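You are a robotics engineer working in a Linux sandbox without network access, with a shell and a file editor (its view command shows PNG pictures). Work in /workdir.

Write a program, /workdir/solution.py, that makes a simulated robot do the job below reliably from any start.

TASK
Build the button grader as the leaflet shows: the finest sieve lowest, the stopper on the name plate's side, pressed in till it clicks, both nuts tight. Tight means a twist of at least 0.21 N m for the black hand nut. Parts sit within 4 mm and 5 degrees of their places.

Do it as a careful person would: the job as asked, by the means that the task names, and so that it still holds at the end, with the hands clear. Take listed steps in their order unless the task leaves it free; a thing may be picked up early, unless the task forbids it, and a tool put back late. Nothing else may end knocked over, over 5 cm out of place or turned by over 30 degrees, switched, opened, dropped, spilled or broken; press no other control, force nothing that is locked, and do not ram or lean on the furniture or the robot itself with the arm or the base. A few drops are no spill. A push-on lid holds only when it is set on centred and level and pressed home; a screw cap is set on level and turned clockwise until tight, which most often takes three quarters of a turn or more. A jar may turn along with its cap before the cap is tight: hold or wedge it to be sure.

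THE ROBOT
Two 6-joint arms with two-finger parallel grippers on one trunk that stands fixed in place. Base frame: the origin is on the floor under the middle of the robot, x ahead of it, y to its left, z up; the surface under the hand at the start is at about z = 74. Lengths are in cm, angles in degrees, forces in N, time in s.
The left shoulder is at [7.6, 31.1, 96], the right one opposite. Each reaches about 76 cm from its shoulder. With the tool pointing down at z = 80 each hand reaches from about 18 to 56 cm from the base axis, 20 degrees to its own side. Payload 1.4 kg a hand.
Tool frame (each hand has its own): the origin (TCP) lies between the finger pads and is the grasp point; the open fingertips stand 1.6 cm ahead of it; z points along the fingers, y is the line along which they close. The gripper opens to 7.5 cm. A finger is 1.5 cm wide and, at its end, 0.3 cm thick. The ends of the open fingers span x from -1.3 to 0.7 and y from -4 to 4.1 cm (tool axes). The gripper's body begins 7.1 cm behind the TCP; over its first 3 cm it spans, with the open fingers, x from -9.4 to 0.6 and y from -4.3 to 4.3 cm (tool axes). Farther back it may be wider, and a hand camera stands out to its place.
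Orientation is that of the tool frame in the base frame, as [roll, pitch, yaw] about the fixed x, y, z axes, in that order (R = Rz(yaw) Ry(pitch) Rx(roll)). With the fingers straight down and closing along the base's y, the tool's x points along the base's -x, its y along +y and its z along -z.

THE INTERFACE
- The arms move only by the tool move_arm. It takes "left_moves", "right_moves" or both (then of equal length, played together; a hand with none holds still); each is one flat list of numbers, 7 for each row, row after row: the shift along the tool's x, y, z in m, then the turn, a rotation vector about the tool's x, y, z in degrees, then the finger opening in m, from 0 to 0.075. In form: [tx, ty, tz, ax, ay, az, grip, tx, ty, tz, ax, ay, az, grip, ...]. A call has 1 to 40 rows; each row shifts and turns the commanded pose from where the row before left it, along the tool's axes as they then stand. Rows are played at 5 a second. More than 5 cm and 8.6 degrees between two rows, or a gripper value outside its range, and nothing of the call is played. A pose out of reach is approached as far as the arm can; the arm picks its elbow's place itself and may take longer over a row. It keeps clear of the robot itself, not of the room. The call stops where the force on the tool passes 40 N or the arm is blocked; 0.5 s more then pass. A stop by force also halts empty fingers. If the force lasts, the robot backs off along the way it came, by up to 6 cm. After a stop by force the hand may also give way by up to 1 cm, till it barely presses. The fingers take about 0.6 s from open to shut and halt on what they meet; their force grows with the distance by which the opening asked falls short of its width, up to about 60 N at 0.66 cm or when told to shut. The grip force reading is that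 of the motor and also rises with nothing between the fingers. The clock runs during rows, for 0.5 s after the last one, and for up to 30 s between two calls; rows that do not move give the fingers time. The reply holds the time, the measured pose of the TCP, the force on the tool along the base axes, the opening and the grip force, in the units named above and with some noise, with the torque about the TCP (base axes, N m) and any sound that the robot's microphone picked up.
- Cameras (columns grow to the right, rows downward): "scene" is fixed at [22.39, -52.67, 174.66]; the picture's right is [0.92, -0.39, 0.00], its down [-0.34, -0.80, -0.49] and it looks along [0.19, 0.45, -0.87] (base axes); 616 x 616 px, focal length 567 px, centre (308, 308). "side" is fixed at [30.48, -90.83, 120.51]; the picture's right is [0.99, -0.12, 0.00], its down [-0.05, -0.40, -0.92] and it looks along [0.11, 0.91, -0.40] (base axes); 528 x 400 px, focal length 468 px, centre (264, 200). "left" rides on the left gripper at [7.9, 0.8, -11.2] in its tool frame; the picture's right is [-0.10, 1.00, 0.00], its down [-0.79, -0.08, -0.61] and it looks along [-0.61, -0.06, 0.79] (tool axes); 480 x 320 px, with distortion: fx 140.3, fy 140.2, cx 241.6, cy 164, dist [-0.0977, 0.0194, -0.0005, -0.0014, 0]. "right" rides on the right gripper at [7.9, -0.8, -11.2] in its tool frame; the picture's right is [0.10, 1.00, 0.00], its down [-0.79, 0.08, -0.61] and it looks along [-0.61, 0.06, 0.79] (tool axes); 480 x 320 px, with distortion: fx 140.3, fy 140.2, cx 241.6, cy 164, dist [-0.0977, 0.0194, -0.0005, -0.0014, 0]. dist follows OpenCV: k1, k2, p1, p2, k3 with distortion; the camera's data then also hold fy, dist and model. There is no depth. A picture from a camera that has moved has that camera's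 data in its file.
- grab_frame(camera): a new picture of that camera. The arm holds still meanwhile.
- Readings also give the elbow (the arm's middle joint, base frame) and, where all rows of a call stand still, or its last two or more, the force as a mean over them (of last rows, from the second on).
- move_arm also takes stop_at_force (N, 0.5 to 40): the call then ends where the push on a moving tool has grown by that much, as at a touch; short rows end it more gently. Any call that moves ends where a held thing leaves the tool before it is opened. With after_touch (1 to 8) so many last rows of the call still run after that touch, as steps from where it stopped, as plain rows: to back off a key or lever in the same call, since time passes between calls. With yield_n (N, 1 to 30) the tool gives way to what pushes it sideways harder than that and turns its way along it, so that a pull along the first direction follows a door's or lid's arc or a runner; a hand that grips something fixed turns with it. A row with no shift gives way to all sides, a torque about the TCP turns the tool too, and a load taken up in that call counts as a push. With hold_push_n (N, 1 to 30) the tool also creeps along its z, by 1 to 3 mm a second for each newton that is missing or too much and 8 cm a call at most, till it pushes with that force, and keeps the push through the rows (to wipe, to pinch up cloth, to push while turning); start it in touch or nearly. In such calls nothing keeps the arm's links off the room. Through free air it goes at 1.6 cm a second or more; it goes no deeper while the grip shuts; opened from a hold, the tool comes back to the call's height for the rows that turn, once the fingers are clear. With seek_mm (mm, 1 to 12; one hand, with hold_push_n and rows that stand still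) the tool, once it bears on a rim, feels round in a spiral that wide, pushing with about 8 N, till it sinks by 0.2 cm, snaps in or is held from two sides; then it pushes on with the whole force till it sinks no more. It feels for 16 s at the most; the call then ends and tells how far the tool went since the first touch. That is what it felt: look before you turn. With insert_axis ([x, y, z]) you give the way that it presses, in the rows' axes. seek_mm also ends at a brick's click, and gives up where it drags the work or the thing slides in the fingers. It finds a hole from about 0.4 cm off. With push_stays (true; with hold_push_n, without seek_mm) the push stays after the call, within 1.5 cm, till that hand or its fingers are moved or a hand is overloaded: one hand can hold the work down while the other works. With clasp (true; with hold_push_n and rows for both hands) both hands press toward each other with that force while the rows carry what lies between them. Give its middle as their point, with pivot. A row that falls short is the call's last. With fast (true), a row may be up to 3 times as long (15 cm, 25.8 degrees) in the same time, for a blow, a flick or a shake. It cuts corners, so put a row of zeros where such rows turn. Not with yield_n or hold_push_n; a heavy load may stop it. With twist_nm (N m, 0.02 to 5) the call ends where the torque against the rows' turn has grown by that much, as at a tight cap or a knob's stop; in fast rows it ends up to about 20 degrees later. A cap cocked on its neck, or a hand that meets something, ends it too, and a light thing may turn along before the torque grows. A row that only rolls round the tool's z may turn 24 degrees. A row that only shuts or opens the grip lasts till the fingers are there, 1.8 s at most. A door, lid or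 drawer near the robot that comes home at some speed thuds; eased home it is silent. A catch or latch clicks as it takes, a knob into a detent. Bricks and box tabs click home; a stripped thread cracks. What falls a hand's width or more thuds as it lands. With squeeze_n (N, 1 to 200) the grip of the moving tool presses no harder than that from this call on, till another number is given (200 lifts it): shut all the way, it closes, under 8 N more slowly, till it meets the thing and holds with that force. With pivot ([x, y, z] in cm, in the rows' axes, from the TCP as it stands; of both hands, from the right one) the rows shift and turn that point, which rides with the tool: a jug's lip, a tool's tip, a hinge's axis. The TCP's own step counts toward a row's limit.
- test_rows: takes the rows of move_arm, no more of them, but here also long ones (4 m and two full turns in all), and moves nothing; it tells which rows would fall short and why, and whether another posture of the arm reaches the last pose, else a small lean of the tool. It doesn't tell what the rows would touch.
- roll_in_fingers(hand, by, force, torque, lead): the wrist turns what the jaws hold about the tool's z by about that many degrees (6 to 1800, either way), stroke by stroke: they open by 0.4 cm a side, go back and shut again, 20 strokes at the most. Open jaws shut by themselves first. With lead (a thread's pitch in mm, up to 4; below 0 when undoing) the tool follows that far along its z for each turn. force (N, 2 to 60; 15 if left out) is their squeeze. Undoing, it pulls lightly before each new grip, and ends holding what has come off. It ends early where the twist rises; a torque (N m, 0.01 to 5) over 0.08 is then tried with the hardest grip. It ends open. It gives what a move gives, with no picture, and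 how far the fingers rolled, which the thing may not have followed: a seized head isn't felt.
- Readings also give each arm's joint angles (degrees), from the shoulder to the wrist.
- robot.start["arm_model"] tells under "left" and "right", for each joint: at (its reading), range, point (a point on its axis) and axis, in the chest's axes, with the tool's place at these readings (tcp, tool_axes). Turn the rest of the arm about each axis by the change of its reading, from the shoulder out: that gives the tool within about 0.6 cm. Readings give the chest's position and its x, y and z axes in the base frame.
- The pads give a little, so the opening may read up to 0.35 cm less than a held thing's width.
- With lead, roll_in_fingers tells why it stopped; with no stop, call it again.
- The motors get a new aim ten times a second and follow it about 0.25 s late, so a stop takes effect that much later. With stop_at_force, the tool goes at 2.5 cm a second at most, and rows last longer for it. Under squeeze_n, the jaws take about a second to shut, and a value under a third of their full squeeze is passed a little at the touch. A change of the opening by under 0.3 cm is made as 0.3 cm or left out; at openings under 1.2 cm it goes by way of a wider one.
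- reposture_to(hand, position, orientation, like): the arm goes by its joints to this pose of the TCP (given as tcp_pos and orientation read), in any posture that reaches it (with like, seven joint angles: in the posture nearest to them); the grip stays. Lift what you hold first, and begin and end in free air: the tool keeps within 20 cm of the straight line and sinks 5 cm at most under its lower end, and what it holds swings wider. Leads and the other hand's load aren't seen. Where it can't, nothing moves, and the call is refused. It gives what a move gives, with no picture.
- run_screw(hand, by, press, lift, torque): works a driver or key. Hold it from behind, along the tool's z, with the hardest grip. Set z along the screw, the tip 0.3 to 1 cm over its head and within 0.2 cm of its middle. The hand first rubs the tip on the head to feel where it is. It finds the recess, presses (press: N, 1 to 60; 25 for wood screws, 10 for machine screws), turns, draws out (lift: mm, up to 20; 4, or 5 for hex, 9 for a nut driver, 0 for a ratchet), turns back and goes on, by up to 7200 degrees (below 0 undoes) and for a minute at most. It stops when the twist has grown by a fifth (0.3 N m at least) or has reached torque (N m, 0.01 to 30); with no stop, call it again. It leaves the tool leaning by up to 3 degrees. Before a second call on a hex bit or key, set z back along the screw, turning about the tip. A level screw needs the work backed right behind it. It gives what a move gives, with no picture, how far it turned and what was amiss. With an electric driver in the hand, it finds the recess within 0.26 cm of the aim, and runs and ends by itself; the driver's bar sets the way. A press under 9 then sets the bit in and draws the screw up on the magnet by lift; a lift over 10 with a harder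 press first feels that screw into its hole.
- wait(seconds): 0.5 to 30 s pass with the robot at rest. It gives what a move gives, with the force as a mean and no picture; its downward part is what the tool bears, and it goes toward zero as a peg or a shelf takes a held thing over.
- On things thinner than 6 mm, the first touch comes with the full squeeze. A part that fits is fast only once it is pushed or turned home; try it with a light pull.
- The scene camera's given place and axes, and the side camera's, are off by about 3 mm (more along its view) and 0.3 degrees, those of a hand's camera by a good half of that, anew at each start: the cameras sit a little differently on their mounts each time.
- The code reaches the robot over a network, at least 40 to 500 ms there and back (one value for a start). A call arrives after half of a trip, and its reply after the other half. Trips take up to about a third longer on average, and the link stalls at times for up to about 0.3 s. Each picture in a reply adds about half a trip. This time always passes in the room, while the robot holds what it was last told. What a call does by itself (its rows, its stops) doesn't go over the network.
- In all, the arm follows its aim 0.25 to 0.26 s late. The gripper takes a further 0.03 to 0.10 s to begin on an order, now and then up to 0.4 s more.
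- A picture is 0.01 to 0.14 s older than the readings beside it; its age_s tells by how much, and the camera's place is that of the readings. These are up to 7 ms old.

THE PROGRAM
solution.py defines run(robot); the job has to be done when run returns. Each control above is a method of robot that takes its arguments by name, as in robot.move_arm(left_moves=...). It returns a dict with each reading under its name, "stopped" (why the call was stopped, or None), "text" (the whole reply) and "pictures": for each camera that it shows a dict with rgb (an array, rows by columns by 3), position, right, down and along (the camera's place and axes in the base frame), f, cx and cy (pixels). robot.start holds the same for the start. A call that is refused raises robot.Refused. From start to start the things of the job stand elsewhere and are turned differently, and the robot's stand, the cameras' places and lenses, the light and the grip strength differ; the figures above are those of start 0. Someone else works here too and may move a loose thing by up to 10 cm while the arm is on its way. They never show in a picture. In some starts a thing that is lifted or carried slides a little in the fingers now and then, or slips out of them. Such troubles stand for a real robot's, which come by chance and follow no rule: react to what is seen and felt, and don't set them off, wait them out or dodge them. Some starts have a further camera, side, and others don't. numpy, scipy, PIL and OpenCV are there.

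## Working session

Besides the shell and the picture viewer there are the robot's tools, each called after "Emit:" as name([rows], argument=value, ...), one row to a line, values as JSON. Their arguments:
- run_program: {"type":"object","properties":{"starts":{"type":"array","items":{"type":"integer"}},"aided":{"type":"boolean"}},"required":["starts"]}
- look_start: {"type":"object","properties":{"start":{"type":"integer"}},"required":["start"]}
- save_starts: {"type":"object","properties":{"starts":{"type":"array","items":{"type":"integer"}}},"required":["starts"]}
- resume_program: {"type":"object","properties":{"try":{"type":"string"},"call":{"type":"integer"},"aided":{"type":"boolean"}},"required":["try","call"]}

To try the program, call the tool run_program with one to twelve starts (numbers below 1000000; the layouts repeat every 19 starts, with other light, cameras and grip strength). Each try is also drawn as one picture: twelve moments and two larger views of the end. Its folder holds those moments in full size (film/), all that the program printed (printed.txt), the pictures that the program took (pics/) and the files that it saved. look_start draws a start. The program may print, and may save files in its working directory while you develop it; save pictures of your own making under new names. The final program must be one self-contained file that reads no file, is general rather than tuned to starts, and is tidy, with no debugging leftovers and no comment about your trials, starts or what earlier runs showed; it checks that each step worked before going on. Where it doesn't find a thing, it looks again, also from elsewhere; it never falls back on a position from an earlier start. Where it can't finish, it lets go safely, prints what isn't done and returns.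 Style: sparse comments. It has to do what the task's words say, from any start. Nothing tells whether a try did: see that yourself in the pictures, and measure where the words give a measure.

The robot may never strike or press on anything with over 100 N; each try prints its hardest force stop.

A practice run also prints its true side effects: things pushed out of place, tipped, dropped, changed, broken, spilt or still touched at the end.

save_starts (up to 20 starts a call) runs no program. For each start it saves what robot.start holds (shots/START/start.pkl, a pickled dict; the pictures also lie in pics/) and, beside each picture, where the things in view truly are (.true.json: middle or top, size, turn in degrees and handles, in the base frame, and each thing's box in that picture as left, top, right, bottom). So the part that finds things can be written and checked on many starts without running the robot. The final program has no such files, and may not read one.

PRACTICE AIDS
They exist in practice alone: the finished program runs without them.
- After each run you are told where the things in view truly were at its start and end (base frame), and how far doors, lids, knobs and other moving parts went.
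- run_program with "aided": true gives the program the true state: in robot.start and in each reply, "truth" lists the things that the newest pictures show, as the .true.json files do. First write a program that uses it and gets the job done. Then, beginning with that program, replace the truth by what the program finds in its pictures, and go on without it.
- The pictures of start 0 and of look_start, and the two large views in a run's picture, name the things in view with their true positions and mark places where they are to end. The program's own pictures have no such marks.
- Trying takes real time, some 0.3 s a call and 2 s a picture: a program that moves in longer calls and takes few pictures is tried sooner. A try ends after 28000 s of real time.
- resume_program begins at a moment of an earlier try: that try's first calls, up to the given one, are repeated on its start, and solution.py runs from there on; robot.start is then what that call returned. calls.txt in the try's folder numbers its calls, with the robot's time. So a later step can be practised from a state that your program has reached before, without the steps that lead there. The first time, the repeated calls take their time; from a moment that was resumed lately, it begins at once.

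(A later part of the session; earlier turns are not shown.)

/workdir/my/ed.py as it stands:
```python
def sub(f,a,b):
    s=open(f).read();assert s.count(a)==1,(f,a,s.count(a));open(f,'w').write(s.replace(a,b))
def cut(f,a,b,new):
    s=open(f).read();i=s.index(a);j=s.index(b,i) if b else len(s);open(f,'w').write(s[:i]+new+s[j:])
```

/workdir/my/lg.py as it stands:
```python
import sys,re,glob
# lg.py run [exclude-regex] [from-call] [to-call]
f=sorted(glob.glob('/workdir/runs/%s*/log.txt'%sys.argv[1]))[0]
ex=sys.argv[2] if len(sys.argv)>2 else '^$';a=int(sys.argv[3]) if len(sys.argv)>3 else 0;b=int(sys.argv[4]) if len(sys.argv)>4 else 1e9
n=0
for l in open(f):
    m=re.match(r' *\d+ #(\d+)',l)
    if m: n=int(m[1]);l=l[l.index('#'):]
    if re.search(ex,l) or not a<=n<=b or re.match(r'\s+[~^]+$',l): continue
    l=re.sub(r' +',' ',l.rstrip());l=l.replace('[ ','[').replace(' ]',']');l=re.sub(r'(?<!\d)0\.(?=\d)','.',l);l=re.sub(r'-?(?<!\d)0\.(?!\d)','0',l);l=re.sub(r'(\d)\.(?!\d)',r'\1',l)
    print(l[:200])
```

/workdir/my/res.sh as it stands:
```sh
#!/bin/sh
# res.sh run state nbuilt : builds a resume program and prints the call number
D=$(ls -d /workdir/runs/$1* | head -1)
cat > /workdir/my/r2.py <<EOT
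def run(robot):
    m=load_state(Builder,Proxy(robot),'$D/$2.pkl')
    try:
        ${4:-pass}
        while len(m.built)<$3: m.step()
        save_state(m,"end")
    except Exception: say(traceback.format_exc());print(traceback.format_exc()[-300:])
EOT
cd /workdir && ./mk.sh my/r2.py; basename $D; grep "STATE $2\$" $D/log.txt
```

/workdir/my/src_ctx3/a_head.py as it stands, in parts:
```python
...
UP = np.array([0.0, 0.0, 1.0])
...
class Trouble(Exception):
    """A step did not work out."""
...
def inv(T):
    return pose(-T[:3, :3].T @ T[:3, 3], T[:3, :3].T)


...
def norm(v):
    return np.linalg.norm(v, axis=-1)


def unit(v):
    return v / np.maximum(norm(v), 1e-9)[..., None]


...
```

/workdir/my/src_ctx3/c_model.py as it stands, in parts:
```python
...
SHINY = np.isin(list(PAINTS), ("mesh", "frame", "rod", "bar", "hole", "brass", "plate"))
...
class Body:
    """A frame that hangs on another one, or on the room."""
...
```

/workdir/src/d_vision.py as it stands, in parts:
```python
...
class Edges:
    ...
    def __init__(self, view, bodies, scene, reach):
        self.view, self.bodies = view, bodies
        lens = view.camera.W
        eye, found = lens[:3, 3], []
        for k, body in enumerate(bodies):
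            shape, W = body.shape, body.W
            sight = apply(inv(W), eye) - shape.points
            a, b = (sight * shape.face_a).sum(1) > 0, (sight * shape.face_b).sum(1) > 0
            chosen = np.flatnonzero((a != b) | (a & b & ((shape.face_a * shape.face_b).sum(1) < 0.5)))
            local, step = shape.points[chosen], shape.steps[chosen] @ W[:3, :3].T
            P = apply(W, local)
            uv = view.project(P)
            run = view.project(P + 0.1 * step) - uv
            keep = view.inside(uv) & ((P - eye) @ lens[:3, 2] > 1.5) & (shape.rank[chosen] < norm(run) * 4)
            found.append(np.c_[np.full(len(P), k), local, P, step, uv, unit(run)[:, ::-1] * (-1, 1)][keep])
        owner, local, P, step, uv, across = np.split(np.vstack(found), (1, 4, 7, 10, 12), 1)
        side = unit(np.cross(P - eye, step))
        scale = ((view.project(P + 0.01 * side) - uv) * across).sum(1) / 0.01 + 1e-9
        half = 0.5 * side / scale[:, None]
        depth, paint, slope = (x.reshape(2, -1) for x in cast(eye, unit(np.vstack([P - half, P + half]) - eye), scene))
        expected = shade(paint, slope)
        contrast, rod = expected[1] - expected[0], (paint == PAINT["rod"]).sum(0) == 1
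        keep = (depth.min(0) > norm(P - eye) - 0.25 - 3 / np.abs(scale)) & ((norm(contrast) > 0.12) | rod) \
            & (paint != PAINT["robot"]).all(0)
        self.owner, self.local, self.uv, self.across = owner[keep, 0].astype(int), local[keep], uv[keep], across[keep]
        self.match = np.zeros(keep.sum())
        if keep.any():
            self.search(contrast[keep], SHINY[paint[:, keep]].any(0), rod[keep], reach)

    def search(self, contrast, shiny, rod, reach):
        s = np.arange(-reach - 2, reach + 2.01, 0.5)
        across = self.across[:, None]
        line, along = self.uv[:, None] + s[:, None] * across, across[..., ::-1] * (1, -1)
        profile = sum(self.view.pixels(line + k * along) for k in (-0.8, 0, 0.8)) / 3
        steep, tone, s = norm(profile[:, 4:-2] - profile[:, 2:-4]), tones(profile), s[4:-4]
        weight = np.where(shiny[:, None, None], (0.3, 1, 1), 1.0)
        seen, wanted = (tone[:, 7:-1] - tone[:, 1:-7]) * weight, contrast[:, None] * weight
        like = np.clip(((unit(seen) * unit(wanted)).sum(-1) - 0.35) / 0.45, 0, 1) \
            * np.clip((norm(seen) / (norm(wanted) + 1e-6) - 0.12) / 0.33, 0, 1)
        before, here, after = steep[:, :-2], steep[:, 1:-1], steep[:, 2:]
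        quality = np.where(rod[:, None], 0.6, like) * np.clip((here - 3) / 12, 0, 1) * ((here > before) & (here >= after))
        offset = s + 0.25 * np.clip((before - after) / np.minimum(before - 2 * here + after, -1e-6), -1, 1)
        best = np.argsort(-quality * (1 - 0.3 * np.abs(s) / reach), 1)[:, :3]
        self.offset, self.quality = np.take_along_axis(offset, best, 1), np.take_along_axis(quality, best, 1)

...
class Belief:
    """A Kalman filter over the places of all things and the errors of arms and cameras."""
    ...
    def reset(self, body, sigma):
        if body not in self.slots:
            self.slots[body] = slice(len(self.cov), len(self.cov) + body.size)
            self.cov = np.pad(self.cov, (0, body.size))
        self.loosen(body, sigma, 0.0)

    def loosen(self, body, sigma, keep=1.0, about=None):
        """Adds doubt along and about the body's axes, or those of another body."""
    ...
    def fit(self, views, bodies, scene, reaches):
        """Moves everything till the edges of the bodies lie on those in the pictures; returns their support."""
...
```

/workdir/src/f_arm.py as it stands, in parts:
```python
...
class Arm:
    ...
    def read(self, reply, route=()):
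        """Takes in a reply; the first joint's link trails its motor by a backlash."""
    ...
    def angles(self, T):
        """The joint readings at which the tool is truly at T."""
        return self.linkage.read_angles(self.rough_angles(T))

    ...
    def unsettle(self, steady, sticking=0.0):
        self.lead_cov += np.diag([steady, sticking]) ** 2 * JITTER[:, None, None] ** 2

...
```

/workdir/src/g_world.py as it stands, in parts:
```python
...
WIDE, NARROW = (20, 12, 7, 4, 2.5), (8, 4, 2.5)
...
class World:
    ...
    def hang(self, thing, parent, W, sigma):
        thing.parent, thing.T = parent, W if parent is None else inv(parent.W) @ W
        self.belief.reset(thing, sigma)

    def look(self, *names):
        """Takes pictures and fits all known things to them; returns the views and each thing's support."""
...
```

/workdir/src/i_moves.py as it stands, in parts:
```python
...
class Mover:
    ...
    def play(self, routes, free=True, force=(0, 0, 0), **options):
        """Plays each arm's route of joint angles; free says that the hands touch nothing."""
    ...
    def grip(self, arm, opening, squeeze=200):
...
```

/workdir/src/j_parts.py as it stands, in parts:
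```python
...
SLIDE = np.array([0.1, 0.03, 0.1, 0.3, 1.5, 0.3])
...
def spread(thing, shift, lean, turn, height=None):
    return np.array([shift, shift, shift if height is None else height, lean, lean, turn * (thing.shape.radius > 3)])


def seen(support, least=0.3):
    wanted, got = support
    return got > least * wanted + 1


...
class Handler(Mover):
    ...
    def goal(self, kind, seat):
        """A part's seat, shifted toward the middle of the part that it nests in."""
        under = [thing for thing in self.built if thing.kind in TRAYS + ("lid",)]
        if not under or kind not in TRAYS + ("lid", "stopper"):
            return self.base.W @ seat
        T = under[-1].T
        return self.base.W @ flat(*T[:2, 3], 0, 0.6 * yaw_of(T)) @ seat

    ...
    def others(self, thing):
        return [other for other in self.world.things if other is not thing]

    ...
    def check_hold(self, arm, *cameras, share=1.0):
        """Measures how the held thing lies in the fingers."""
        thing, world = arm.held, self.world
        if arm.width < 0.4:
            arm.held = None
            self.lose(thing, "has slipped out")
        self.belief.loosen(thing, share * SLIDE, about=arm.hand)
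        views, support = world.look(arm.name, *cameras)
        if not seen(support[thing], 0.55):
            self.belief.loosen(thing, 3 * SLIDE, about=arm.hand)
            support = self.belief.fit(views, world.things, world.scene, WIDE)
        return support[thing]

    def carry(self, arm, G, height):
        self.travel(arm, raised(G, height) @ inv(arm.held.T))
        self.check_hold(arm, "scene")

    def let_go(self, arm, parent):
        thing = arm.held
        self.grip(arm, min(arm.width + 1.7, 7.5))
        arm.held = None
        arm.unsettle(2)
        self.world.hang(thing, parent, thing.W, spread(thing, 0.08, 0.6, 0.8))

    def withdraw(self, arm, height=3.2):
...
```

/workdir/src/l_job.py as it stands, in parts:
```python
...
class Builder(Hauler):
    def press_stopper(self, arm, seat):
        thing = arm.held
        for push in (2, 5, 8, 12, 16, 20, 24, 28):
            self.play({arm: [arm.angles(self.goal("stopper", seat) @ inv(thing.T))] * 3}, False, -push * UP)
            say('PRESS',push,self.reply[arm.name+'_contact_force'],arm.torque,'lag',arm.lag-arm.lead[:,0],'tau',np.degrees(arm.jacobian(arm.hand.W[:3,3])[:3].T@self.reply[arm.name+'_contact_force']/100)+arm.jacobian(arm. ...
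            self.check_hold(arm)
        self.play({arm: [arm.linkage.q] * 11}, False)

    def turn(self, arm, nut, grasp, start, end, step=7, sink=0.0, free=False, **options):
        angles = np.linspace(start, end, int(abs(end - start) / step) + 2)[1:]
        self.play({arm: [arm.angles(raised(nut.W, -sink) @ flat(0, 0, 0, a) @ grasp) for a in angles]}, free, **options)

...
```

```bash
cd /workdir && cat my/show.py && python3 - <<'E'
import cv2,numpy as np
fs=['o0368_left','o0380_left','o0388_left','o0392_left','o0406_left','o0413_left']
ims=[]
for f in fs:
    im=cv2.imread('runs/028_start7/%s.jpg'%f);ims.append(cv2.resize(im[130:470,310:650],None,fx=1.5,fy=1.5))
cv2.imwrite('/tmp/a.png',np.vstack([np.hstack(ims[:3]),np.hstack(ims[3:])]))
E
grep -n "snap" -B3 -A3 runs/028_start7/calls.txt | cut -c1-300 | head -20
```

```text
import sys,cv2,numpy as np
# usage: show.py out scale cols files...
out,k,cols=sys.argv[1],float(sys.argv[2]),int(sys.argv[3])
ims=[]
for f in sys.argv[4:]:
    box=None
    if ':' in f: f,b=f.split(':');box=list(map(int,b.split(',')))
    im=cv2.imread(f)
    if box: im=im[box[1]:box[3],box[0]:box[2]]
    im=cv2.resize(im,None,fx=k,fy=k,interpolation=cv2.INTER_CUBIC if k>=1 else cv2.INTER_AREA)
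    cv2.putText(im,f.split('/')[-1][:-4],(4,16),0,.55,(0,255,255),1);ims.append(im)
H=max(i.shape[0] for i in ims);W=max(i.shape[1] for i in ims)
rows=(len(ims)+cols-1)//cols
c=np.zeros((H*rows,W*cols,3),np.uint8)
for n,i in enumerate(ims): c[n//cols*H:n//cols*H+i.shape[0],n%cols*W:n%cols*W+i.shape[1]]=i
cv2.imwrite(out,c)
```

View /tmp/a.png

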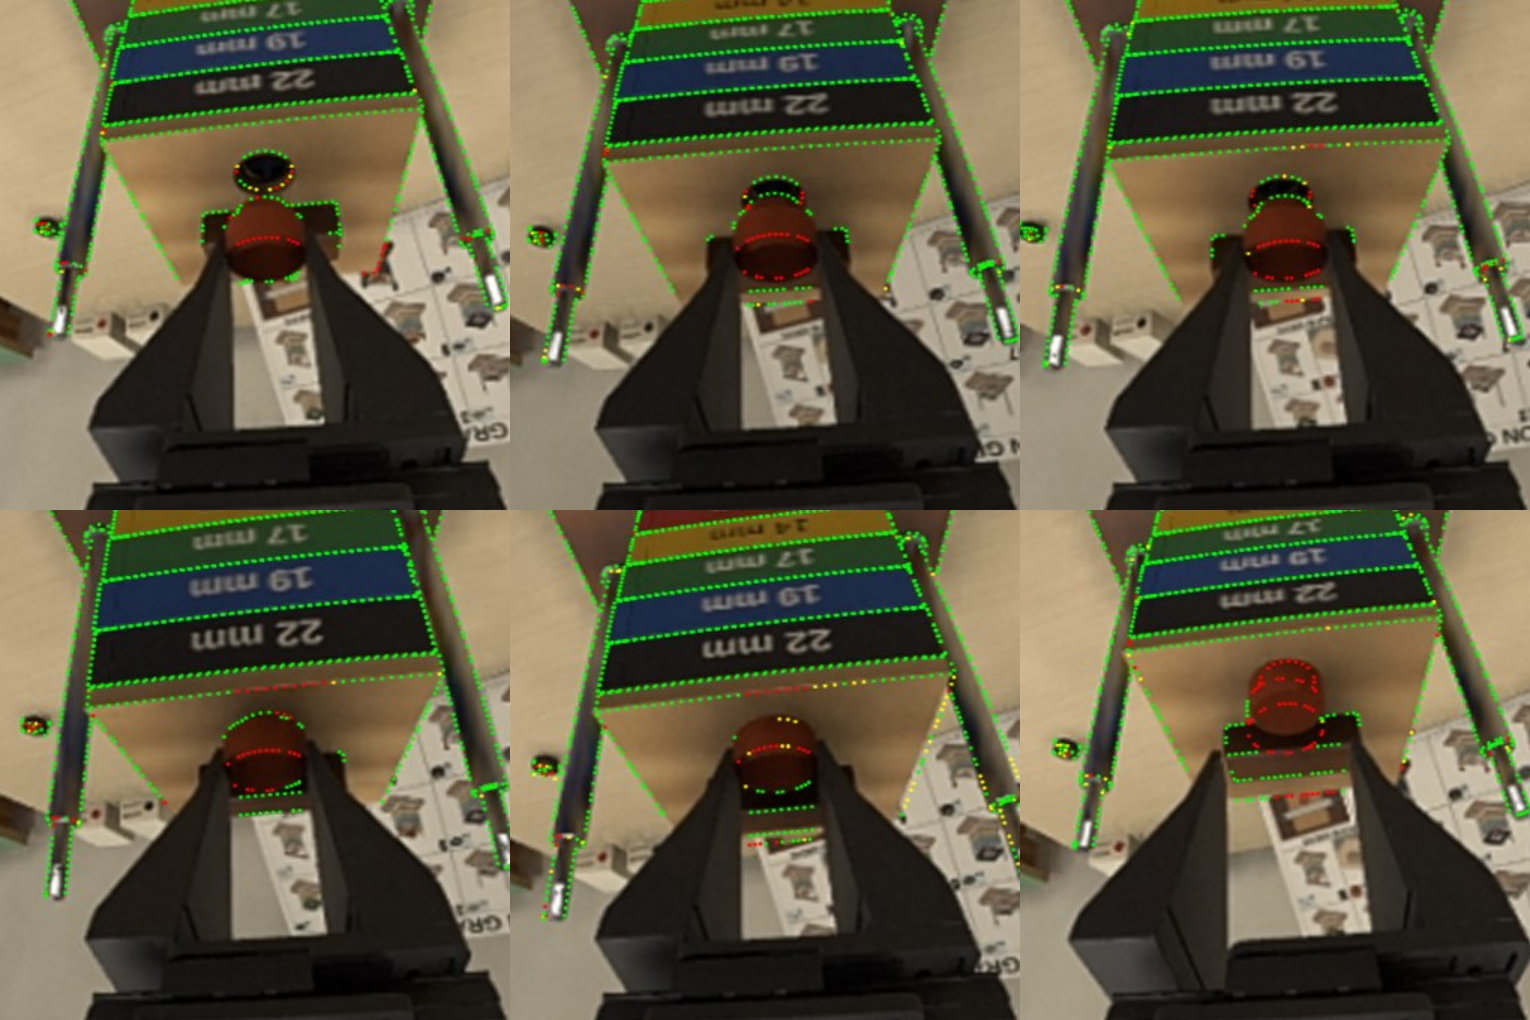

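```bash
cd /workdir && cat > /tmp/e.py <<'E'
exec(open('my/ed.py').read())
f='src/d_vision.py'
sub(f,"self.search(contrast[keep], SHINY[paint[:, keep]].any(0), rod[keep], reach)","self.search(contrast[keep], paint[:, keep], rod[keep], reach)")
sub(f,"def search(self, contrast, shiny, rod, reach):","def search(self, contrast, paint, rod, reach):")
sub(f,"np.where(shiny[:, None, None], (0.3, 1, 1), 1.0)","np.where(SHINY[paint].any(0)[:, None, None], (0.3, 1, 1), 1.0)")
sub(f,"""        like = np.clip(((unit(seen) * unit(wanted)).sum(-1) - 0.35) / 0.45, 0, 1) \\
            * np.clip((norm(seen) / (norm(wanted) + 1e-6) - 0.12) / 0.33, 0, 1)
""","""        agreement = (unit(seen) * unit(wanted)).sum(-1)
        in_shadow = np.where((paint[0] == paint[1])[:, None], -0.7 * agreement, -1)
        like = np.clip((np.maximum(agreement, in_shadow) - 0.35) / 0.45, 0, 1) \\
            * np.clip((norm(seen) / (norm(wanted) + 1e-6) - 0.12) / 0.33, 0, 1)
""")
f='src/j_parts.py'
cut(f,"        self.belief.loosen(thing, share * SLIDE, about=arm.hand)","    def carry(",'''        self.belief.loosen(thing, share * SLIDE, about=arm.hand)
        views, support = world.look(arm.name, *cameras)
        if not seen(support[thing], 0.6):
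            own, twin = Belief(), Body(thing.T, arm.hand, thing.kind)
            own.reset(twin, np.zeros(6))
            own.loosen(twin, 4 * SLIDE, about=arm.hand)
            wanted, got = own.fit(views, [twin], self.others(thing) + [twin, arm.hand], WIDE)[twin]
            if got > support[thing][1] + 0.2 * wanted:
                thing.T = twin.T
                self.belief.loosen(thing, 2 * SLIDE, about=arm.hand)
                support = self.belief.fit(views, world.things, world.scene, NARROW)
        return support[thing]

''')
sub(f,'''        thing = arm.held
        self.grip(arm, min(arm.width + 1.7, 7.5))
        arm.held = None
        arm.unsettle(2)
        self.world.hang(thing, parent, thing.W, spread(thing, 0.08, 0.6, 0.8))
''','''        thing, arm.held = arm.held, None
        self.world.hang(thing, parent, thing.W, spread(thing, 0.08, 0.6, 0.8))
        self.grip(arm, min(arm.width + 1.7, 7.5))
        arm.unsettle(2)
''')
f='src/l_job.py'
cut(f,"    def press_stopper(","    def turn(",'''    def press(self, arm, T):
        """Pushes down ever harder; returns whether a click was heard."""
        q, clicked = arm.angles(T), False
        for push in range(3, 37, 3):
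            self.play({arm: [q] * 2}, False, -push * UP)
            clicked = "snap" in self.reply["text"] or "click" in self.reply["text"]
            if clicked:
                break
        self.play({arm: [q] * (push // 3 + 2)}, False)
        return clicked

    def press_stopper(self, arm, seat):
        thing = arm.held
        self.play({arm: [arm.angles(self.goal("stopper", seat) @ inv(thing.T))] * 3}, False, -3 * UP)
        self.check_hold(arm, share=0.3)
        if not self.press(arm, self.goal("stopper", seat) @ inv(thing.T)):
            raise Trouble("the stopper did not click")
        self.check_hold(arm, "scene")

''')
E
python3 /tmp/e.py && my/res.sh 028 step7 13
```

```text
028_start7
  14 #355 STATE step7
```

Emit:
resume_program(try="028_start7", call=355, aided=true)

```text
start 7: the program ran to its end; ended at 1733 s after 594 calls; force stops 0; side effects: none; picture: runs/029_start7/film.png
truly, at the start (base frame, cm): grader base middle [53.4, 6.1, 86.4], turned -95.0 degrees; white catch pan middle [74.3, 44.9, 75.5], turned -162.0 degrees; red sieve middle [45.9, -27.4, 75.5], turned -113.0 degrees; yellow sieve middle [42.8, 28.0, 75.5], turned -88.0 degrees; green sieve middle [71.6, -32.3, 75.5], turned 110.0 degrees; blue sieve middle [45.1, 47.7, 75.5], turned -3.0 degrees; black sieve middle [35.7, -8.0, 75.5], turned -30.0 degrees; wooden lid middle [58.7, 31.8, 75.5], turned -92.0 degrees; cross bar middle [31.7, 22.8, 74.6], turned -97.0 degrees; rubber buffer middle [43.4, -45.6, 74.5], turned 180.0 degrees; rubber buffer middle [64.2, -18.0, 74.5], turned 89.0 degrees; orange stopper middle [38.5, 13.2, 75.1], turned -122.0 degrees; black hand nut middle [33.4, 5.9, 74.8], turned 8.0 degrees; black hand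 nut middle [57.3, -32.1, 74.8], turned 16.0 degrees
truly, at the end (base frame, cm): grader base middle [41.8, -0.4, 86.4], turned -103.0 degrees; white catch pan middle [41.8, -0.4, 78.8], turned 167.0 degrees; red sieve middle [41.9, -0.4, 81.3], turned -12.0 degrees; yellow sieve middle [41.9, -0.4, 83.8], turned 168.0 degrees; green sieve middle [41.9, -0.5, 86.3], turned 168.0 degrees; blue sieve middle [41.9, -0.5, 88.8], turned -102.0 degrees; black sieve middle [41.9, -0.5, 91.3], turned -102.0 degrees; wooden lid middle [42.0, -0.5, 93.8], turned -102.0 degrees; cross bar middle [41.7, -0.5, 96.1], turned -103.0 degrees; rubber buffer middle [39.7, -9.4, 97.2], turned -87.0 degrees; rubber buffer middle [43.8, 8.5, 97.2], turned 133.0 degrees; orange stopper middle [39.0, 0.1, 93.9], turned -101.0 degrees; black hand nut middle [43.9, 8.5, 98.5], turned 23.0 degrees; black hand nut middle [39.7, -9.4, 98.5], turned 67.0 degrees; leaflet middle [81.1, 7.7, 87.3], turned -76.0 degrees
```

```bash
cd /workdir && python3 my/lg.py 029 'reach|File|\^|  turn|width' 355 620 | cut -c1-150 | head -120
```

```text
#355 STATE step7
#355 == stopper
#355 pick stopper [34.4 -19.1 -142.5] left 2.5 25
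#357 sight stopper [43 41] rel [20.02 -3.3 0 -.04 .01 -49.78] TRUE [20.03 -3.18 .05] -49.0 0
#360 sight stopper [46 38] rel [20.03 -3.27 0 -.03 0 -49.77] TRUE [20.03 -3.18 .05] -49.0 0
#364 sight stopper [35 26] rel [20.08 -3.27 0 -.03 0 -49.75] TRUE [20.03 -3.18 .05] -49.0 0
#366 sight stopper [34 25] rel [20.13 -3.15 4.21 .37 -.07 -49.81] TRUE [20.13 -3.15 4.25] -49.0 0 hand [-.01 -.12 .05 .01 0 0]
#366 enter
#369 sight stopper [50 41] rel [-.21 -3.19 21.4 1.12 -.2 -.16] TRUE [-.2 -3.13 21.35] 1.0 1 hand [-.01 -.19 .09 .41 -.09 0]
#375 sight stopper [37 19] rel [-.16 -3.19 20.43 .01 -.21 1.72] TRUE [-.1 -3.1 20.45] 3.0 0 hand [-.02 -.19 .08 .33 -.11 0]
#381 sight stopper [37 18] rel [-.14 -3.17 20.16 -.41 -.12 2.01] TRUE [-.1 -3.1 20.15] 3.0 1 hand [-.02 -.18 .08 .27 -.09 0]
#383 sight stopper [40 30] rel [-.1 -3.59 19.81 -9.13 .23 2.3] TRUE [-.03 -2.98 19.45] 3.0 1 hand [-.06 -.71 .41 -7.83 .05 .04]
#383 wiggle
#385 sight stopper [31 22] rel [-.14 -3.4 19.35 .14 -.18 .04] TRUE [-.05 -2.89 19.15] 1.0 7 hand [-.06 -.72 .43 -7.63 .03 .05]
#385 entered
#385 STATE in7
#387 sight stopper [32 25] rel [-.14 -3.38 19.28 .19 -.31 .06] TRUE [-.05 -2.89 19.05] 1.0 7 hand [-.05 -.74 .44 -7.37 -.1 .06]
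#394 TEXT heard: snap
#397 sight stopper [37 25] rel [-.13 -3.22 19.03 -.51 -.09 .12] TRUE [-.07 -2.79 18.85] 2.0 0 hand [-.05 -.68 .41 -8.04 -.06 .06]
#397 let_go
#401 sight stopper [44 37] rel [-.13 -3.17 19.02 -.39 -.07 .12] TRUE [-.07 -2.79 18.85] 2.0 0
#401 STATE step8
#401 == bar
#401 pick bar [32.1 23.1 82.8] right 2.3 (25, -2)
#405 sight bar [135 116] rel [-20.45 -15.07 .03 -.03 .09 5.94] TRUE [-20.36 -14.96 -.01] 6.0 0
#408 sight bar [139 116] rel [-20.45 -15.06 .03 -.03 .08 5.98] TRUE [-20.36 -14.96 -.01] 6.0 0
#413 sight bar [101 79] rel [-20.47 -15.02 .03 -.04 .04 6.23] TRUE [-20.38 -14.87 -.01] 6.0 0
#415 sight bar [99 75] rel [-20.35 -15.03 3.34 -.67 -.62 5.91] TRUE [-20.26 -14.94 3.3] 6.0 1 hand [0 .01 .16 -.33 .04 .23]
#415 enter
#418 sight bar [149 124] rel [.01 -.07 25.7 -.32 -.64 .35] TRUE [0 0 25.6] .0 1 hand [-.01 .02 .16 -.36 -.01 .27]
#420 sight bar [100 82] rel [-.03 .03 25.11 -.85 -1.29 -.03] TRUE [-.02 .1 24.99] .0 1 hand [-.01 .02 .15 -.42 0 .27]
#422 sight bar [100 79] rel [.06 -.06 23.88 -2.05 -2.44 -.04] TRUE [.1 .02 23.8] .0 3 hand [-.01 .02 .18 -.46 .13 .29]
#422 wiggle
#424 sight bar [100 78] rel [.11 -.09 23.67 -.37 -.43 -.07] TRUE [.12 -.07 23.49] .0 0 hand [-.01 .02 .2 -.5 .06 .31]
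#424 entered
#424 STATE in8
#426 sight bar [90 72] rel [.13 -.12 21.63 .16 .28 -.06] TRUE [.12 -.07 21.49] .0 1 hand [.01 .01 .19 -.49 .08 .35]
#426 let_go
#430 sight bar [125 115] rel [.12 -.12 21.59 .19 .06 -.17] TRUE [.12 -.07 21.49] .0 0
#430 STATE step9
#430 == buffer
#430 pick buffer [43.7 -45.5 0] right 1.6 20
#432 sight buffer [41 39] rel [43.72 11.71 .03 -.14 .06 -87.05] TRUE [43.66 11.82 -.01] -77.0 0
#436 sight buffer [47 41] rel [43.71 11.72 .03 -.13 .06 -87.05] TRUE [43.66 11.82 -.01] -77.0 0
#441 sight buffer [30 19] rel [43.78 11.84 .03 -.14 .06 -87.05] TRUE [43.68 11.73 .09] -71.0 4
#443 sight buffer [30 26] rel [43.83 12.05 4.11 -.47 -.17 -87.06] TRUE [43.73 11.94 4.2] -71.0 4 hand [-.18 .07 .08 -.26 -.83 .08]
#443 enter
#447 sight buffer [41 22] rel [9.01 .21 26.24 .27 .1 .09] TRUE [9.29 .2 26.2] 16.0 4 hand [-.18 .06 .12 -.2 -.89 .09]
#452 sight buffer [30 14] rel [9.24 -.01 25.28 -.95 -1.95 1.96] TRUE [9.44 .02 25.29] 18.0 4 hand [-.17 .06 .09 -.31 -1.56 .09]
#456 sight buffer [30 17] rel [9.16 -.01 25.29 -.8 -2.25 3.01] TRUE [9.44 .02 25.4] 19.0 3 hand [-.18 .06 .07 -.35 -1.99 .09]
#458 sight buffer [29 18] rel [9.16 .02 25.27 -.73 -2.64 3.29] TRUE [9.44 .02 25.4] 19.0 3 hand [-.19 .06 .04 -.41 -2.39 .09]
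#459 sight buffer [29 19] rel [9.14 .01 25.25 -.89 -3.09 3.28] TRUE [9.44 .02 25.4] 19.0 3 hand [-.2 .06 .01 -.59 -2.83 .09]
#461 sight buffer [28 22] rel [8.98 .05 24.48 -.87 -2.8 3.35] TRUE [9.22 .08 24.59] 19.0 2 hand [-.22 .07 0 -.65 -2.9 .09]
#461 wiggle
#463 sight buffer [31 18] rel [8.99 .03 24.29 .26 .57 .28] TRUE [9.34 0 24.4] 16.0 3 hand [-.22 .07 0 -.72 -3.07 .09]
#463 entered
#463 STATE in9
#465 sight buffer [21 10] rel [8.98 .08 22.73 .26 .57 .16] TRUE [9.32 .1 22.79] 16.0 3 hand [-.24 .08 .03 -.68 -3.09 .09]
#465 let_go
#469 sight buffer [30 21] rel [9.09 .09 22.63 .26 .74 .16] TRUE [9.22 .08 22.7] 16.0 0
#469 STATE step10
#469 == buffer
#469 pick buffer [64.6 -17.8 0] right 4.3 35
#471 sight buffer [44 41] rel [12.1 25.86 .02 .02 .03 -47.03] TRUE [12.09 25.88 -.01] -168.0 0
#474 sight buffer [43 32] rel [12.1 25.88 .02 .02 .03 -47.03] TRUE [12.09 25.88 -.01] -168.0 0
#483 sight buffer [28 20] rel [12.12 25.92 .02 .01 .02 -47.03] TRUE [11.99 25.86 -.01] -169.0 0
#485 sight buffer [27 21] rel [12.04 25.9 3.41 -.32 -.16 -47.01] TRUE [12.11 25.79 3.4] -169.0 0 hand [-.08 .05 .18 -.12 -.18 -.29]
#485 enter
#488 sight buffer [38 32] rel [-9.29 .26 26.06 -.12 -.73 .11] TRUE [-9.09 .26 26] -122.0 0 hand [-.1 .06 .18 -.31 -.75 -.29]
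#494 sight buffer [27 23] rel [-9.33 0 25.12 -1.52 -1.47 .04] TRUE [-9.14 .04 25.09] -122.0 1 hand [-.11 .06 .17 -.42 -.96 -.29]
#497 sight buffer [27 23] rel [-9.35 .08 25.3 -1 -1.52 .63] TRUE [-9.17 .14 25.2] -122.0 1 hand [-.11 .06 .16 -.46 -1.03 -.29]
#499 sight buffer [27 23] rel [-9.44 .13 24.6 -1.21 -2.06 .84] TRUE [-9.17 .14 24.59] -121.0 1 hand [-.13 .07 .16 -.47 -1.1 -.29]
#499 wiggle
#501 sight buffer [28 22] rel [-9.33 0 24.14 -.03 .02 -.01] TRUE [-9.14 .04 24.09] -124.0 1 hand [-.12 .06 .15 -.6 -1.39 -.29]
#501 entered
#501 STATE in10
#503 sight buffer [24 13] rel [-9.35 .02 22.74 -.03 -.05 -.01] TRUE [-9.14 .04 22.7] -124.0 1 hand [-.12 .07 .16 -.75 -1.69 -.29]
#503 let_go
#507 sight buffer [36 18] rel [-9.31 0 22.67 -.02 -.02 -.01] TRUE [-9.14 .04 22.7] -124.0 0
#507 STATE step11
#507 == nut
#507 pick nut [57.7 -32 0] right 1.6 25
#509 sight nut [61 45] rel [27.49 22.37 -.02 .08 -.02 -87] TRUE [27.38 22.33 -.31] 119.0 0
#511 sight nut [65 50] rel [27.49 22.37 -.02 .08 -.02 -87] TRUE [27.38 22.33 -.31] 119.0 0
#515 sight nut [51 38] rel [27.51 22.35 -.02 .08 -.03 -87] TRUE [27.48 22.35 -.31] 119.0 0
#517 sight nut [51 42] rel [27.52 22.26 3.26 -.04 -.18 -87.12] TRUE [27.5 22.26 2.89] 119.0 1 hand [.06 .02 -.08 .05 .02 .08]
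#517 enter
#521 sight nut [84 57] rel [9.16 .16 25.92 .15 -2.35 .19] TRUE [9.29 .2 25.59] -156.0 4 hand [.1 .02 -.12 -.07 -2.32 .08]
#524 sight nut [51 38] rel [9.14 .01 25.43 -1.4 -3.48 -1.73] TRUE [9.22 .08 25.09] -158.0 5 hand [.11 .02 -.12 -.1 -2.89 .08]
#526 sight nut [51 37] rel [9.15 .06 25.44 -1.23 -3.79 -1.26] TRUE [9.22 .08 25.09] -158.0 5 hand [.11 .02 -.12 -.11 -3.2 .08]
#532 sight nut [50 38] rel [9.09 -.01 25.2 -1.61 -2.3 -.32] TRUE [9.12 .05 24.89] -157.0 4 hand [.12 .02 -.11 -.13 -3.35 .08]
#538 sight nut [50 39] rel [9.13 .05 25.21 -1.69 -2.5 -1.29] TRUE [9.22 .08 24.89] -158.0 4 hand [.12 .02 -.11 -.14 -3.42 .08]
#540 sight nut [50 39] rel [9.17 -.04 24.45 -1.16 -1.77 -.77] TRUE [9.24 -.02 24.09] -159.0 0 hand [.12 .02 -.11 -.12 -3.14 .08]
#540 entered
#540 STATE in11
#541 let_go
#546 sight nut [65 53] rel [9.19 0 24.43 -.01 -.02 0] TRUE [9.24 -.02 24.09] 91.0 0
#573 sight nut [66 51] rel [9.19 -.01 24.33 -.01 -.04 0] TRUE [9.24 -.02 23.99] 153.0 0
#595 sight nut [66 53] rel [9.2 -.01 24.23 0 -.06 0] TRUE [9.24 -.02 23.89] -145.0 0
#618 sight nut [66 51] rel [9.2 -.01 24.12 0 -.07 0] TRUE [9.24 -.02 23.79] -84.0 0
```

View /workdir/runs/029_start7/film.png

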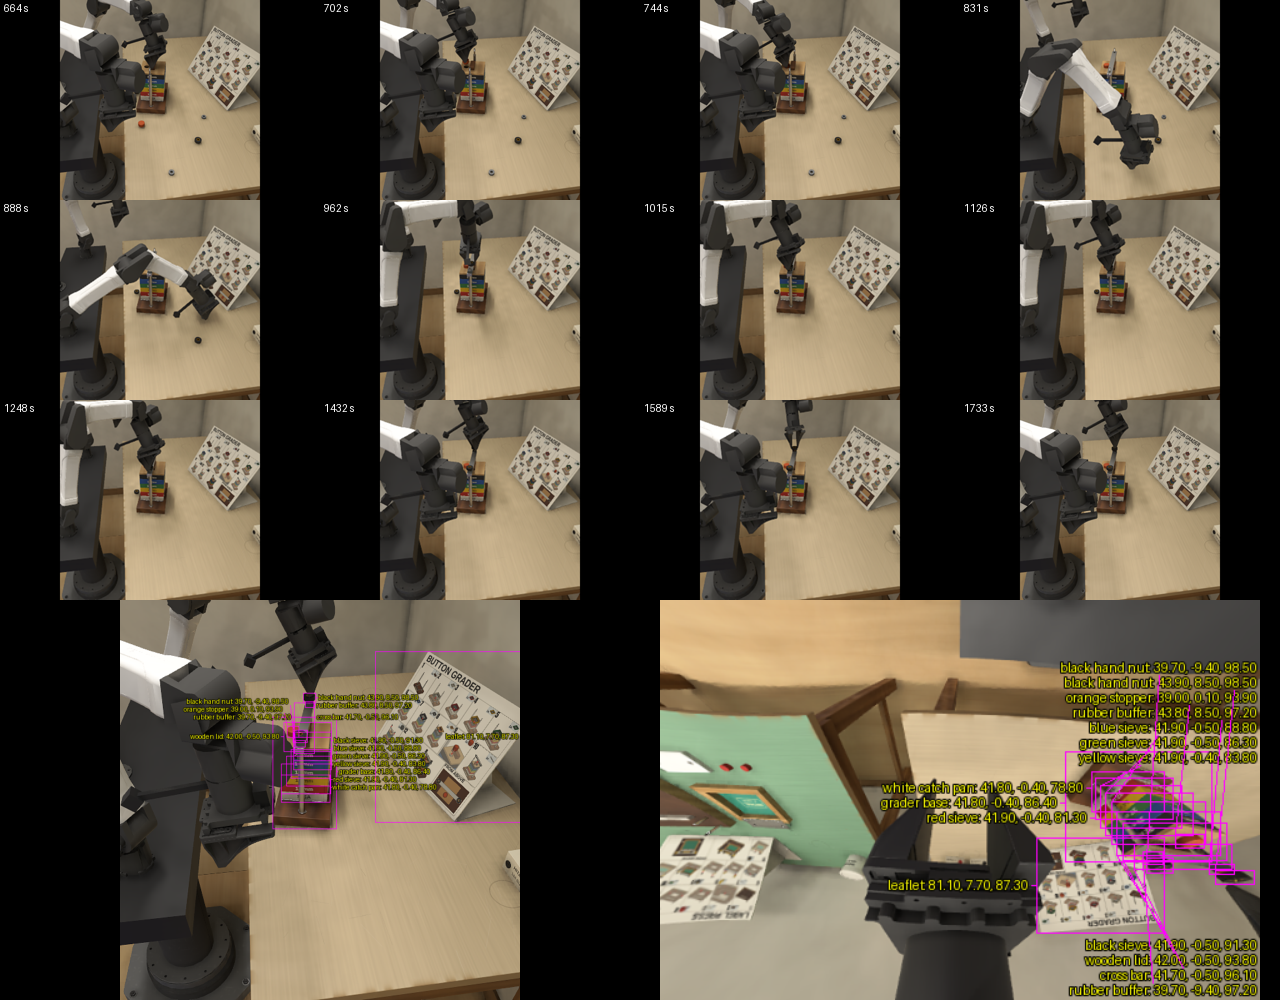

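```bash
cd /workdir && python3 my/lg.py 029 'reach|File|\^|width' 660 760 | cut -c1-130 | head -70; echo ...;  python3 my/lg.py 029 'reach|File|\^|width' 900 1000 | cut -c1-130 | tail -32; cat runs/029_start7/printed.txt | head; grep -c . runs/029_start7/calls.txt; sed -n '600,612p' runs/029_start7/calls.txt | cut -c1-150
```

```text
#665 turn 0 -100 [-.16 .13 .11] lag [.35 .99 -.25 .6 -.21 1.13] h .25
#666 turn -99 -99 [-.09 .01 .01] lag [-.11 .35 .25 .11 .56 .14] h .22
#670 sight nut [66 48] rel [9.2 -.01 23.91 -.03 -.06 0] TRUE [9.24 -.02 23.59] 40.0 0
#678 turn 0 -100 [-.2 .12 .07] lag [.35 1.28 -.66 .87 -.51 1.14] h .21
#679 turn -99 -99 [.23 -.09 -.02] lag [-.06 .9 -.24 .36 -.26 -.01] h .18
#685 turn 0 -100 [-.1 .01 .09] lag [.35 1.21 -.93 1.35 -.39 1.49] h .18
#686 turn -99 -99 [-.02 0 -.03] lag [-.17 .91 -.61 .86 .39 0] h .14
#692 turn 0 -100 [-.01 .02 .08] lag [.35 .93 -.51 .76 -.7 .97] h .14
#693 turn -99 -99 [.04 -.03 .05] lag [-.11 -.04 -.42 .55 -.54 -.25] h .11
#697 sight nut [66 49] rel [9.2 -.01 23.81 -.04 -.07 0] TRUE [9.24 -.02 23.49] 102.0 0
#700 turn 0 -100 [-.03 -.02 .02] lag [.35 .84 -.32 .5 -.8 .56] h .11
#701 turn -100 -100 [-.07 .03 0] lag [-.04 .31 -.51 .41 -.8 -.4] h .08
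#707 turn 0 -100 [-.18 .19 0] lag [.35 1.13 -.77 .98 -.57 .62] h .08
#708 turn -100 -100 [.31 -.12 .01] lag [-.05 .85 -.48 .65 -.47 -.2] h .04
#714 STOPPED stopped in row 13 (right hand): the torque grew by the amount asked; the commanded pose is now the measured one
#714 TEXT stopped in row 13 (right hand): the torque grew by the amount asked; the commanded pose is now the measured one
#714 turn 0 -100 [.22 -.06 -.09] lag [-.18 0 0 0 0 0] h .04
#715 turn -78 -81 [.18 -.08 .32] lag [.13 .64 -.86 1.16 -1.23 2.65] h .04
#717 turn -81 -84 [.02 .12 .32] lag [.42 .85 -1.2 1.54 -1.3 3.2] h .04
#719 turn -84 -87 [.28 -.09 .34] lag [.42 .84 -1.14 1.46 -1.13 3.31] h .04
#721 turn -87 -90 [.3 -.14 .45] lag [.42 .62 -.82 1.16 -1.13 3.25] h .04
#723 turn -90 -93 [.13 .16 .45] lag [.42 1.04 -1.45 1.8 -1.05 3.88] h .04
#725 turn -93 -96 [-.04 .15 .46] lag [.42 1.08 -1.52 1.88 -.89 3.99] h .04
#727 turn -96 -94 [-.32 .13 .13] lag [-.41 -.7 .05 .73 .32 1.57] h .01
#731 sight nut [64 49] rel [9.19 -.03 23.67 -.02 -.08 0] TRUE [9.24 -.02 23.39] 170.0 0
#731 STATE step12
#731 == nut
#731 pick nut [33.7 6.1 0] left 7.6 35
#734 sight nut [65 53] rel [-4.27 -9.56 .01 .04 .12 -46.79] TRUE [-4.27 -9.5 -.31] 111.0 0
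#736 sight nut [65 46] rel [-4.27 -9.57 .01 .04 .12 -46.8] TRUE [-4.27 -9.5 -.31] 111.0 0
#743 sight nut [50 25] rel [-4.3 -9.51 .01 .03 .13 -46.8] TRUE [-4.27 -9.5 -.31] 111.0 0
#745 sight nut [50 36] rel [-4.22 -9.27 4.3 .62 .1 -46.63] TRUE [-4.22 -9.29 3.99] 111.0 0 hand [-.11 .1 .07 .36 .17 .31]
#745 enter
#748 sight nut [57 46] rel [-9.51 .06 25.74 -.3 .16 -.15] TRUE [-9.26 .12 25.49] 157.0 1 hand [-.07 .05 .08 .05 -.17 .31]
#753 sight nut [50 41] rel [-9.26 .06 25.27 -1.62 .19 -1.65] TRUE [-8.97 .19 24.99] 156.0 2 hand [-.06 .04 .09 -.01 -.17 .31]
#755 sight nut [50 41] rel [-9.2 .02 25.23 -1.71 .02 -1.73] TRUE [-8.95 .09 24.99] 156.0 2 hand [-.05 .04 .09 -.07 -.1 .31]
#757 sight nut [50 40] rel [-9.39 -.02 24.39 -1.39 -.07 .94] TRUE [-9.14 .04 24.09] 158.0 0 hand [-.05 .03 .08 .19 -.14 .31]
#757 entered
#757 STATE in12
#758 turn 0 -110 [-.12 .16 .04] lag [.28 1.25 -.94 1.04 -.14 1.51] h .70
#758 let_go
...
#902 sight nut [69 53] rel [-9.29 -.05 23.77 .01 -.2 0] TRUE [-9.14 .04 23.49] 67.0 0
#905 turn 0 -100 [0 .25 .04] lag [.28 1.15 -.67 .57 -1.12 1.27] h .08
#906 turn -99 -99 [.07 .24 -.02] lag [.08 -.46 .43 -.38 -.88 -.13] h .05
#912 turn 0 -100 [-.03 -.05 .09] lag [.28 1.23 -.5 .59 -1.17 1.33] h .05
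#913 turn -99 -99 [.05 -.07 -.07] lag [-.14 .66 .17 -.25 -.92 -.27] h .01
#919 STOPPED stopped in row 15 (left hand): the torque grew by the amount asked; the commanded pose is now the measured one
#919 TEXT stopped in row 15 (left hand): the torque grew by the amount asked; the commanded pose is now the measured one
#919 turn 0 -100 [.04 -.09 0] lag [-.18 0 0 0 0 0] h .01
#920 turn -88 -91 [.03 -.31 .24] lag [.03 .73 -.68 .58 -1.34 1.96] h .01
#922 turn -91 -94 [.04 .24 .25] lag [.34 1.15 -1.4 1.31 -1.29 2.78] h .01
#924 turn -94 -97 [.03 .39 .34] lag [.19 1.28 -1.63 1.61 -1.24 3.19] h .01
#926 turn -97 -100 [.01 .28 .39] lag [.31 1.22 -1.53 1.61 -1.25 3.31] h .01
#928 turn -100 -100 [.04 .32 .26] lag [-.4 1.01 -1.13 1.31 -1.14 2.96] h -.02
#932 sight nut [69 53] rel [-9.29 -.04 23.68 -.01 -.21 0] TRUE [-9.14 .04 23.39] 132.0 0
#936 STOPPED stopped in row 3 (left hand): the torque grew by the amount asked; the commanded pose is now the measured one
#936 TEXT stopped in row 3 (left hand): the torque grew by the amount asked; the commanded pose is now the measured one
#936 turn 0 -100 [.01 -.08 -.27] lag [-.18 0 0 0 0 0] h -.01
#937 turn -3 -6 [-.02 .02 .18] lag [0 -1.19 1.02 -1.12 -1.05 3.01] h -.01
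#939 turn -6 -9 [.04 .06 .49] lag [.42 -1.37 1.35 -1.62 -1.56 4.62] h -.01
#941 turn -9 -12 [-.08 .18 .61] lag [.42 -1.4 1.44 -1.71 -1.48 4.96] h -.01
#943 turn -12 -15 [-.24 -.05 .45] lag [.42 -1.17 1.03 -1.31 -1.77 5.17] h -.01
#945 turn -15 -13 [.11 .05 .21] lag [-.42 -.95 .05 -.72 -1.07 2.79] h -.02
#949 sight nut [66 53] rel [-9.31 -.05 23.67 -.01 -.23 0] TRUE [-9.14 .04 23.39] 126.0 0
#949 STATE end
949
600 1098.2 s move_arm
601 1099.0 s move_arm
602 1102.9 s move_arm
603 1104.5 s move_arm
604 1105.3 s move_arm
605 1109.4 s move_arm
606 1110.4 s move_arm
607 1111.5 s move_arm
608 1112.3 s move_arm
609 1116.2 s move_arm
610 1117.2 s move_arm
611 1118.8 s move_arm
612 1119.6 s move_arm
```

```bash
cd /workdir && grep "==\|STATE end" runs/029_start7/log.txt; grep "==" runs/026_start7/log.txt runs/025_start7/log.txt runs/024_start7/log.txt | cut -c1-60; ls -la --time-style=full-iso runs/ | awk '{print $7,$9}' | cut -c1-8,19- | tail -32 | tr '\n' ';'; python3 my/lg.py 029 'File' 546 573 | cut -c1-100
```

```text
   8 #355 == stopper
  67 #401 == bar
 104 #430 == buffer
 153 #469 == buffer
 199 #507 == nut
 504 #731 == nut
 899 #949 STATE end
runs/026_start7/log.txt:  28 #223 == lid
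runs/025_start7/log.txt: 148 #182 == black
runs/025_start7/log.txt: 198 #223 == lid
runs/024_start7/log.txt:  49 #30 == white
runs/024_start7/log.txt:  94 #63 == red
runs/024_start7/log.txt: 135 #96 == yellow
runs/024_start7/log.txt: 171 #122 == green
runs/024_start7/log.txt: 213 #154 == blue
runs/024_start7/log.txt: 252 #182 == black
06:38:41 007_start4;06:39:13 007_start5;06:38:44 007_start6;06:38:41 007_start7;06:38:57 007_start8;06:38:41 007_start9;07:18:59 008_start16;07:18:48 008_start3;07:21:07 009_start16;07:28:23 010_start3;07:26:33 010_start9;07:31:31 011_start3;07:34:39 012_start3;07:39:37 013_start3;07:45:20 014_start3;07:56:37 015_start11;08:08:01 015_start16;07:58:35 015_start7;08:32:18 016_start16;08:36:42 017_start7;08:38:56 018_start7;08:40:48 019_start7;08:43:13 020_start7;08:48:28 021_start7;08:50:49 022_start7;08:58:45 023_start7;09:05:10 024_start7;09:14:34 025_start7;09:20:32 026_start7;09:23:52 027_start7;09:26:55 028_start7;09:43:52 029_start7;#546 sight nut [65 53] rel [9.19 0 24.43 -.01 -.02 0] TRUE [9.24 -.02 24.09] 91.0 0
#549 reach 3 err [-.05 -.03 .05] lead [.01 -1.01 1.65 -1.14 -.06 .01] [.36 .76 .57 .39 .31 .32]
#551 width 2.88
#552 turn 0 -100 [-.11 .18 .04] lag [.35 1.16 -.96 .85 -.46 .97] h .73
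#553 turn -99 -99 [.05 -.14 -.03] lag [-.12 .91 -.75 .6 -.13 .1] h .70
#557 reach 1 err [.05 .03 .03] lead [.01 -1.01 1.65 -1.14 .03 .17] [.36 .76 .57 .39 .32 .34]
#559 width 2.85
#560 turn 0 -100 [-.3 .27 .1] lag [.36 1.33 -1.35 1.35 -.32 1.35] h .70
#561 turn -99 -99 [0 -.11 .03] lag [-.15 .81 -.66 .54 .4 .12] h .66
#565 reach 1 err [.05 .03 -.05] lead [.09 -1.14 1.65 -1.14 -.04 .18] [.36 .76 .57 .39 .32 .35]
#567 width 2.8
#568 turn 0 -100 [-.24 -.02 .05] lag [.33 1 -.69 .75 0 1.01] h .66
#569 turn -99 -99 [-.3 -.01 -.01] lag [-.19 .87 -.48 .54 .56 .18] h .63
#573 sight nut [66 51] rel [9.19 -.01 24.33 -.01 -.04 0] TRUE [9.24 -.02 23.99] 153.0 0
#573 reach 0 err [.01 .01 .02] lead [.09 -1.14 1.65 -1.14 .07 .14] [.36 .76 .57 .39 .32 .35]
```

```bash
cd /workdir && ls runs/029_start7/pics | head -20 | tr '\n' ' '; python3 - <<'E'
import cv2,numpy as np,glob
fs=['o0360_left','o0366_left','o0369_left','o0381_left','o0383_left','o0401_left']
raw=sorted(glob.glob('runs/029_start7/pics/*left.png'))
print(len(raw),raw[:14])
ims=[]
for f in fs:
    im=cv2.imread('runs/029_start7/%s.jpg'%f);ims.append(cv2.resize(im[210:350,420:560],None,fx=2,fy=2,interpolation=cv2.INTER_CUBIC))
cv2.imwrite('/tmp/a.png',np.hstack(ims))
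E
```

```text
1012_left.json 1012_left.png 402_left.json 402_left.png 404_left.json 404_left.png 407_left.json 407_left.png 411_left.json 411_left.png 413_left.json 413_left.png 416_left.json 416_left.png 417_scene.json 417_scene.png 423_left.json 423_left.png 429_left.json 429_left.png 30 ['runs/029_start7/pics/1012_left.png', 'runs/029_start7/pics/402_left.png', 'runs/029_start7/pics/404_left.png', 'runs/029_start7/pics/407_left.png', 'runs/029_start7/pics/411_left.png', 'runs/029_start7/pics/413_left.png', 'runs/029_start7/pics/416_left.png', 'runs/029_start7/pics/423_left.png', 'runs/029_start7/pics/429_left.png', 'runs/029_start7/pics/431_left.png', 'runs/029_start7/pics/433_left.png', 'runs/029_start7/pics/435_left.png', 'runs/029_start7/pics/445_left.png', 'runs/029_start7/pics/450_left.png']
```

```bash
cd /workdir && python3 - <<'E'
import cv2,numpy as np,glob
a=cv2.imread('/tmp/a.png')
ims=[cv2.resize(cv2.imread('runs/029_start7/pics/%d_left.png'%n)[105:175,210:280],None,fx=4,fy=4,interpolation=cv2.INTER_CUBIC) for n in (407,413,416,429,431,450)]
b=np.hstack(ims)
g=lambda x:(255*(x/255.)**.6).astype(np.uint8)
cv2.imwrite('/tmp/a.png',np.vstack([g(a),g(b)]))
E
```

```text
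(no output)
```

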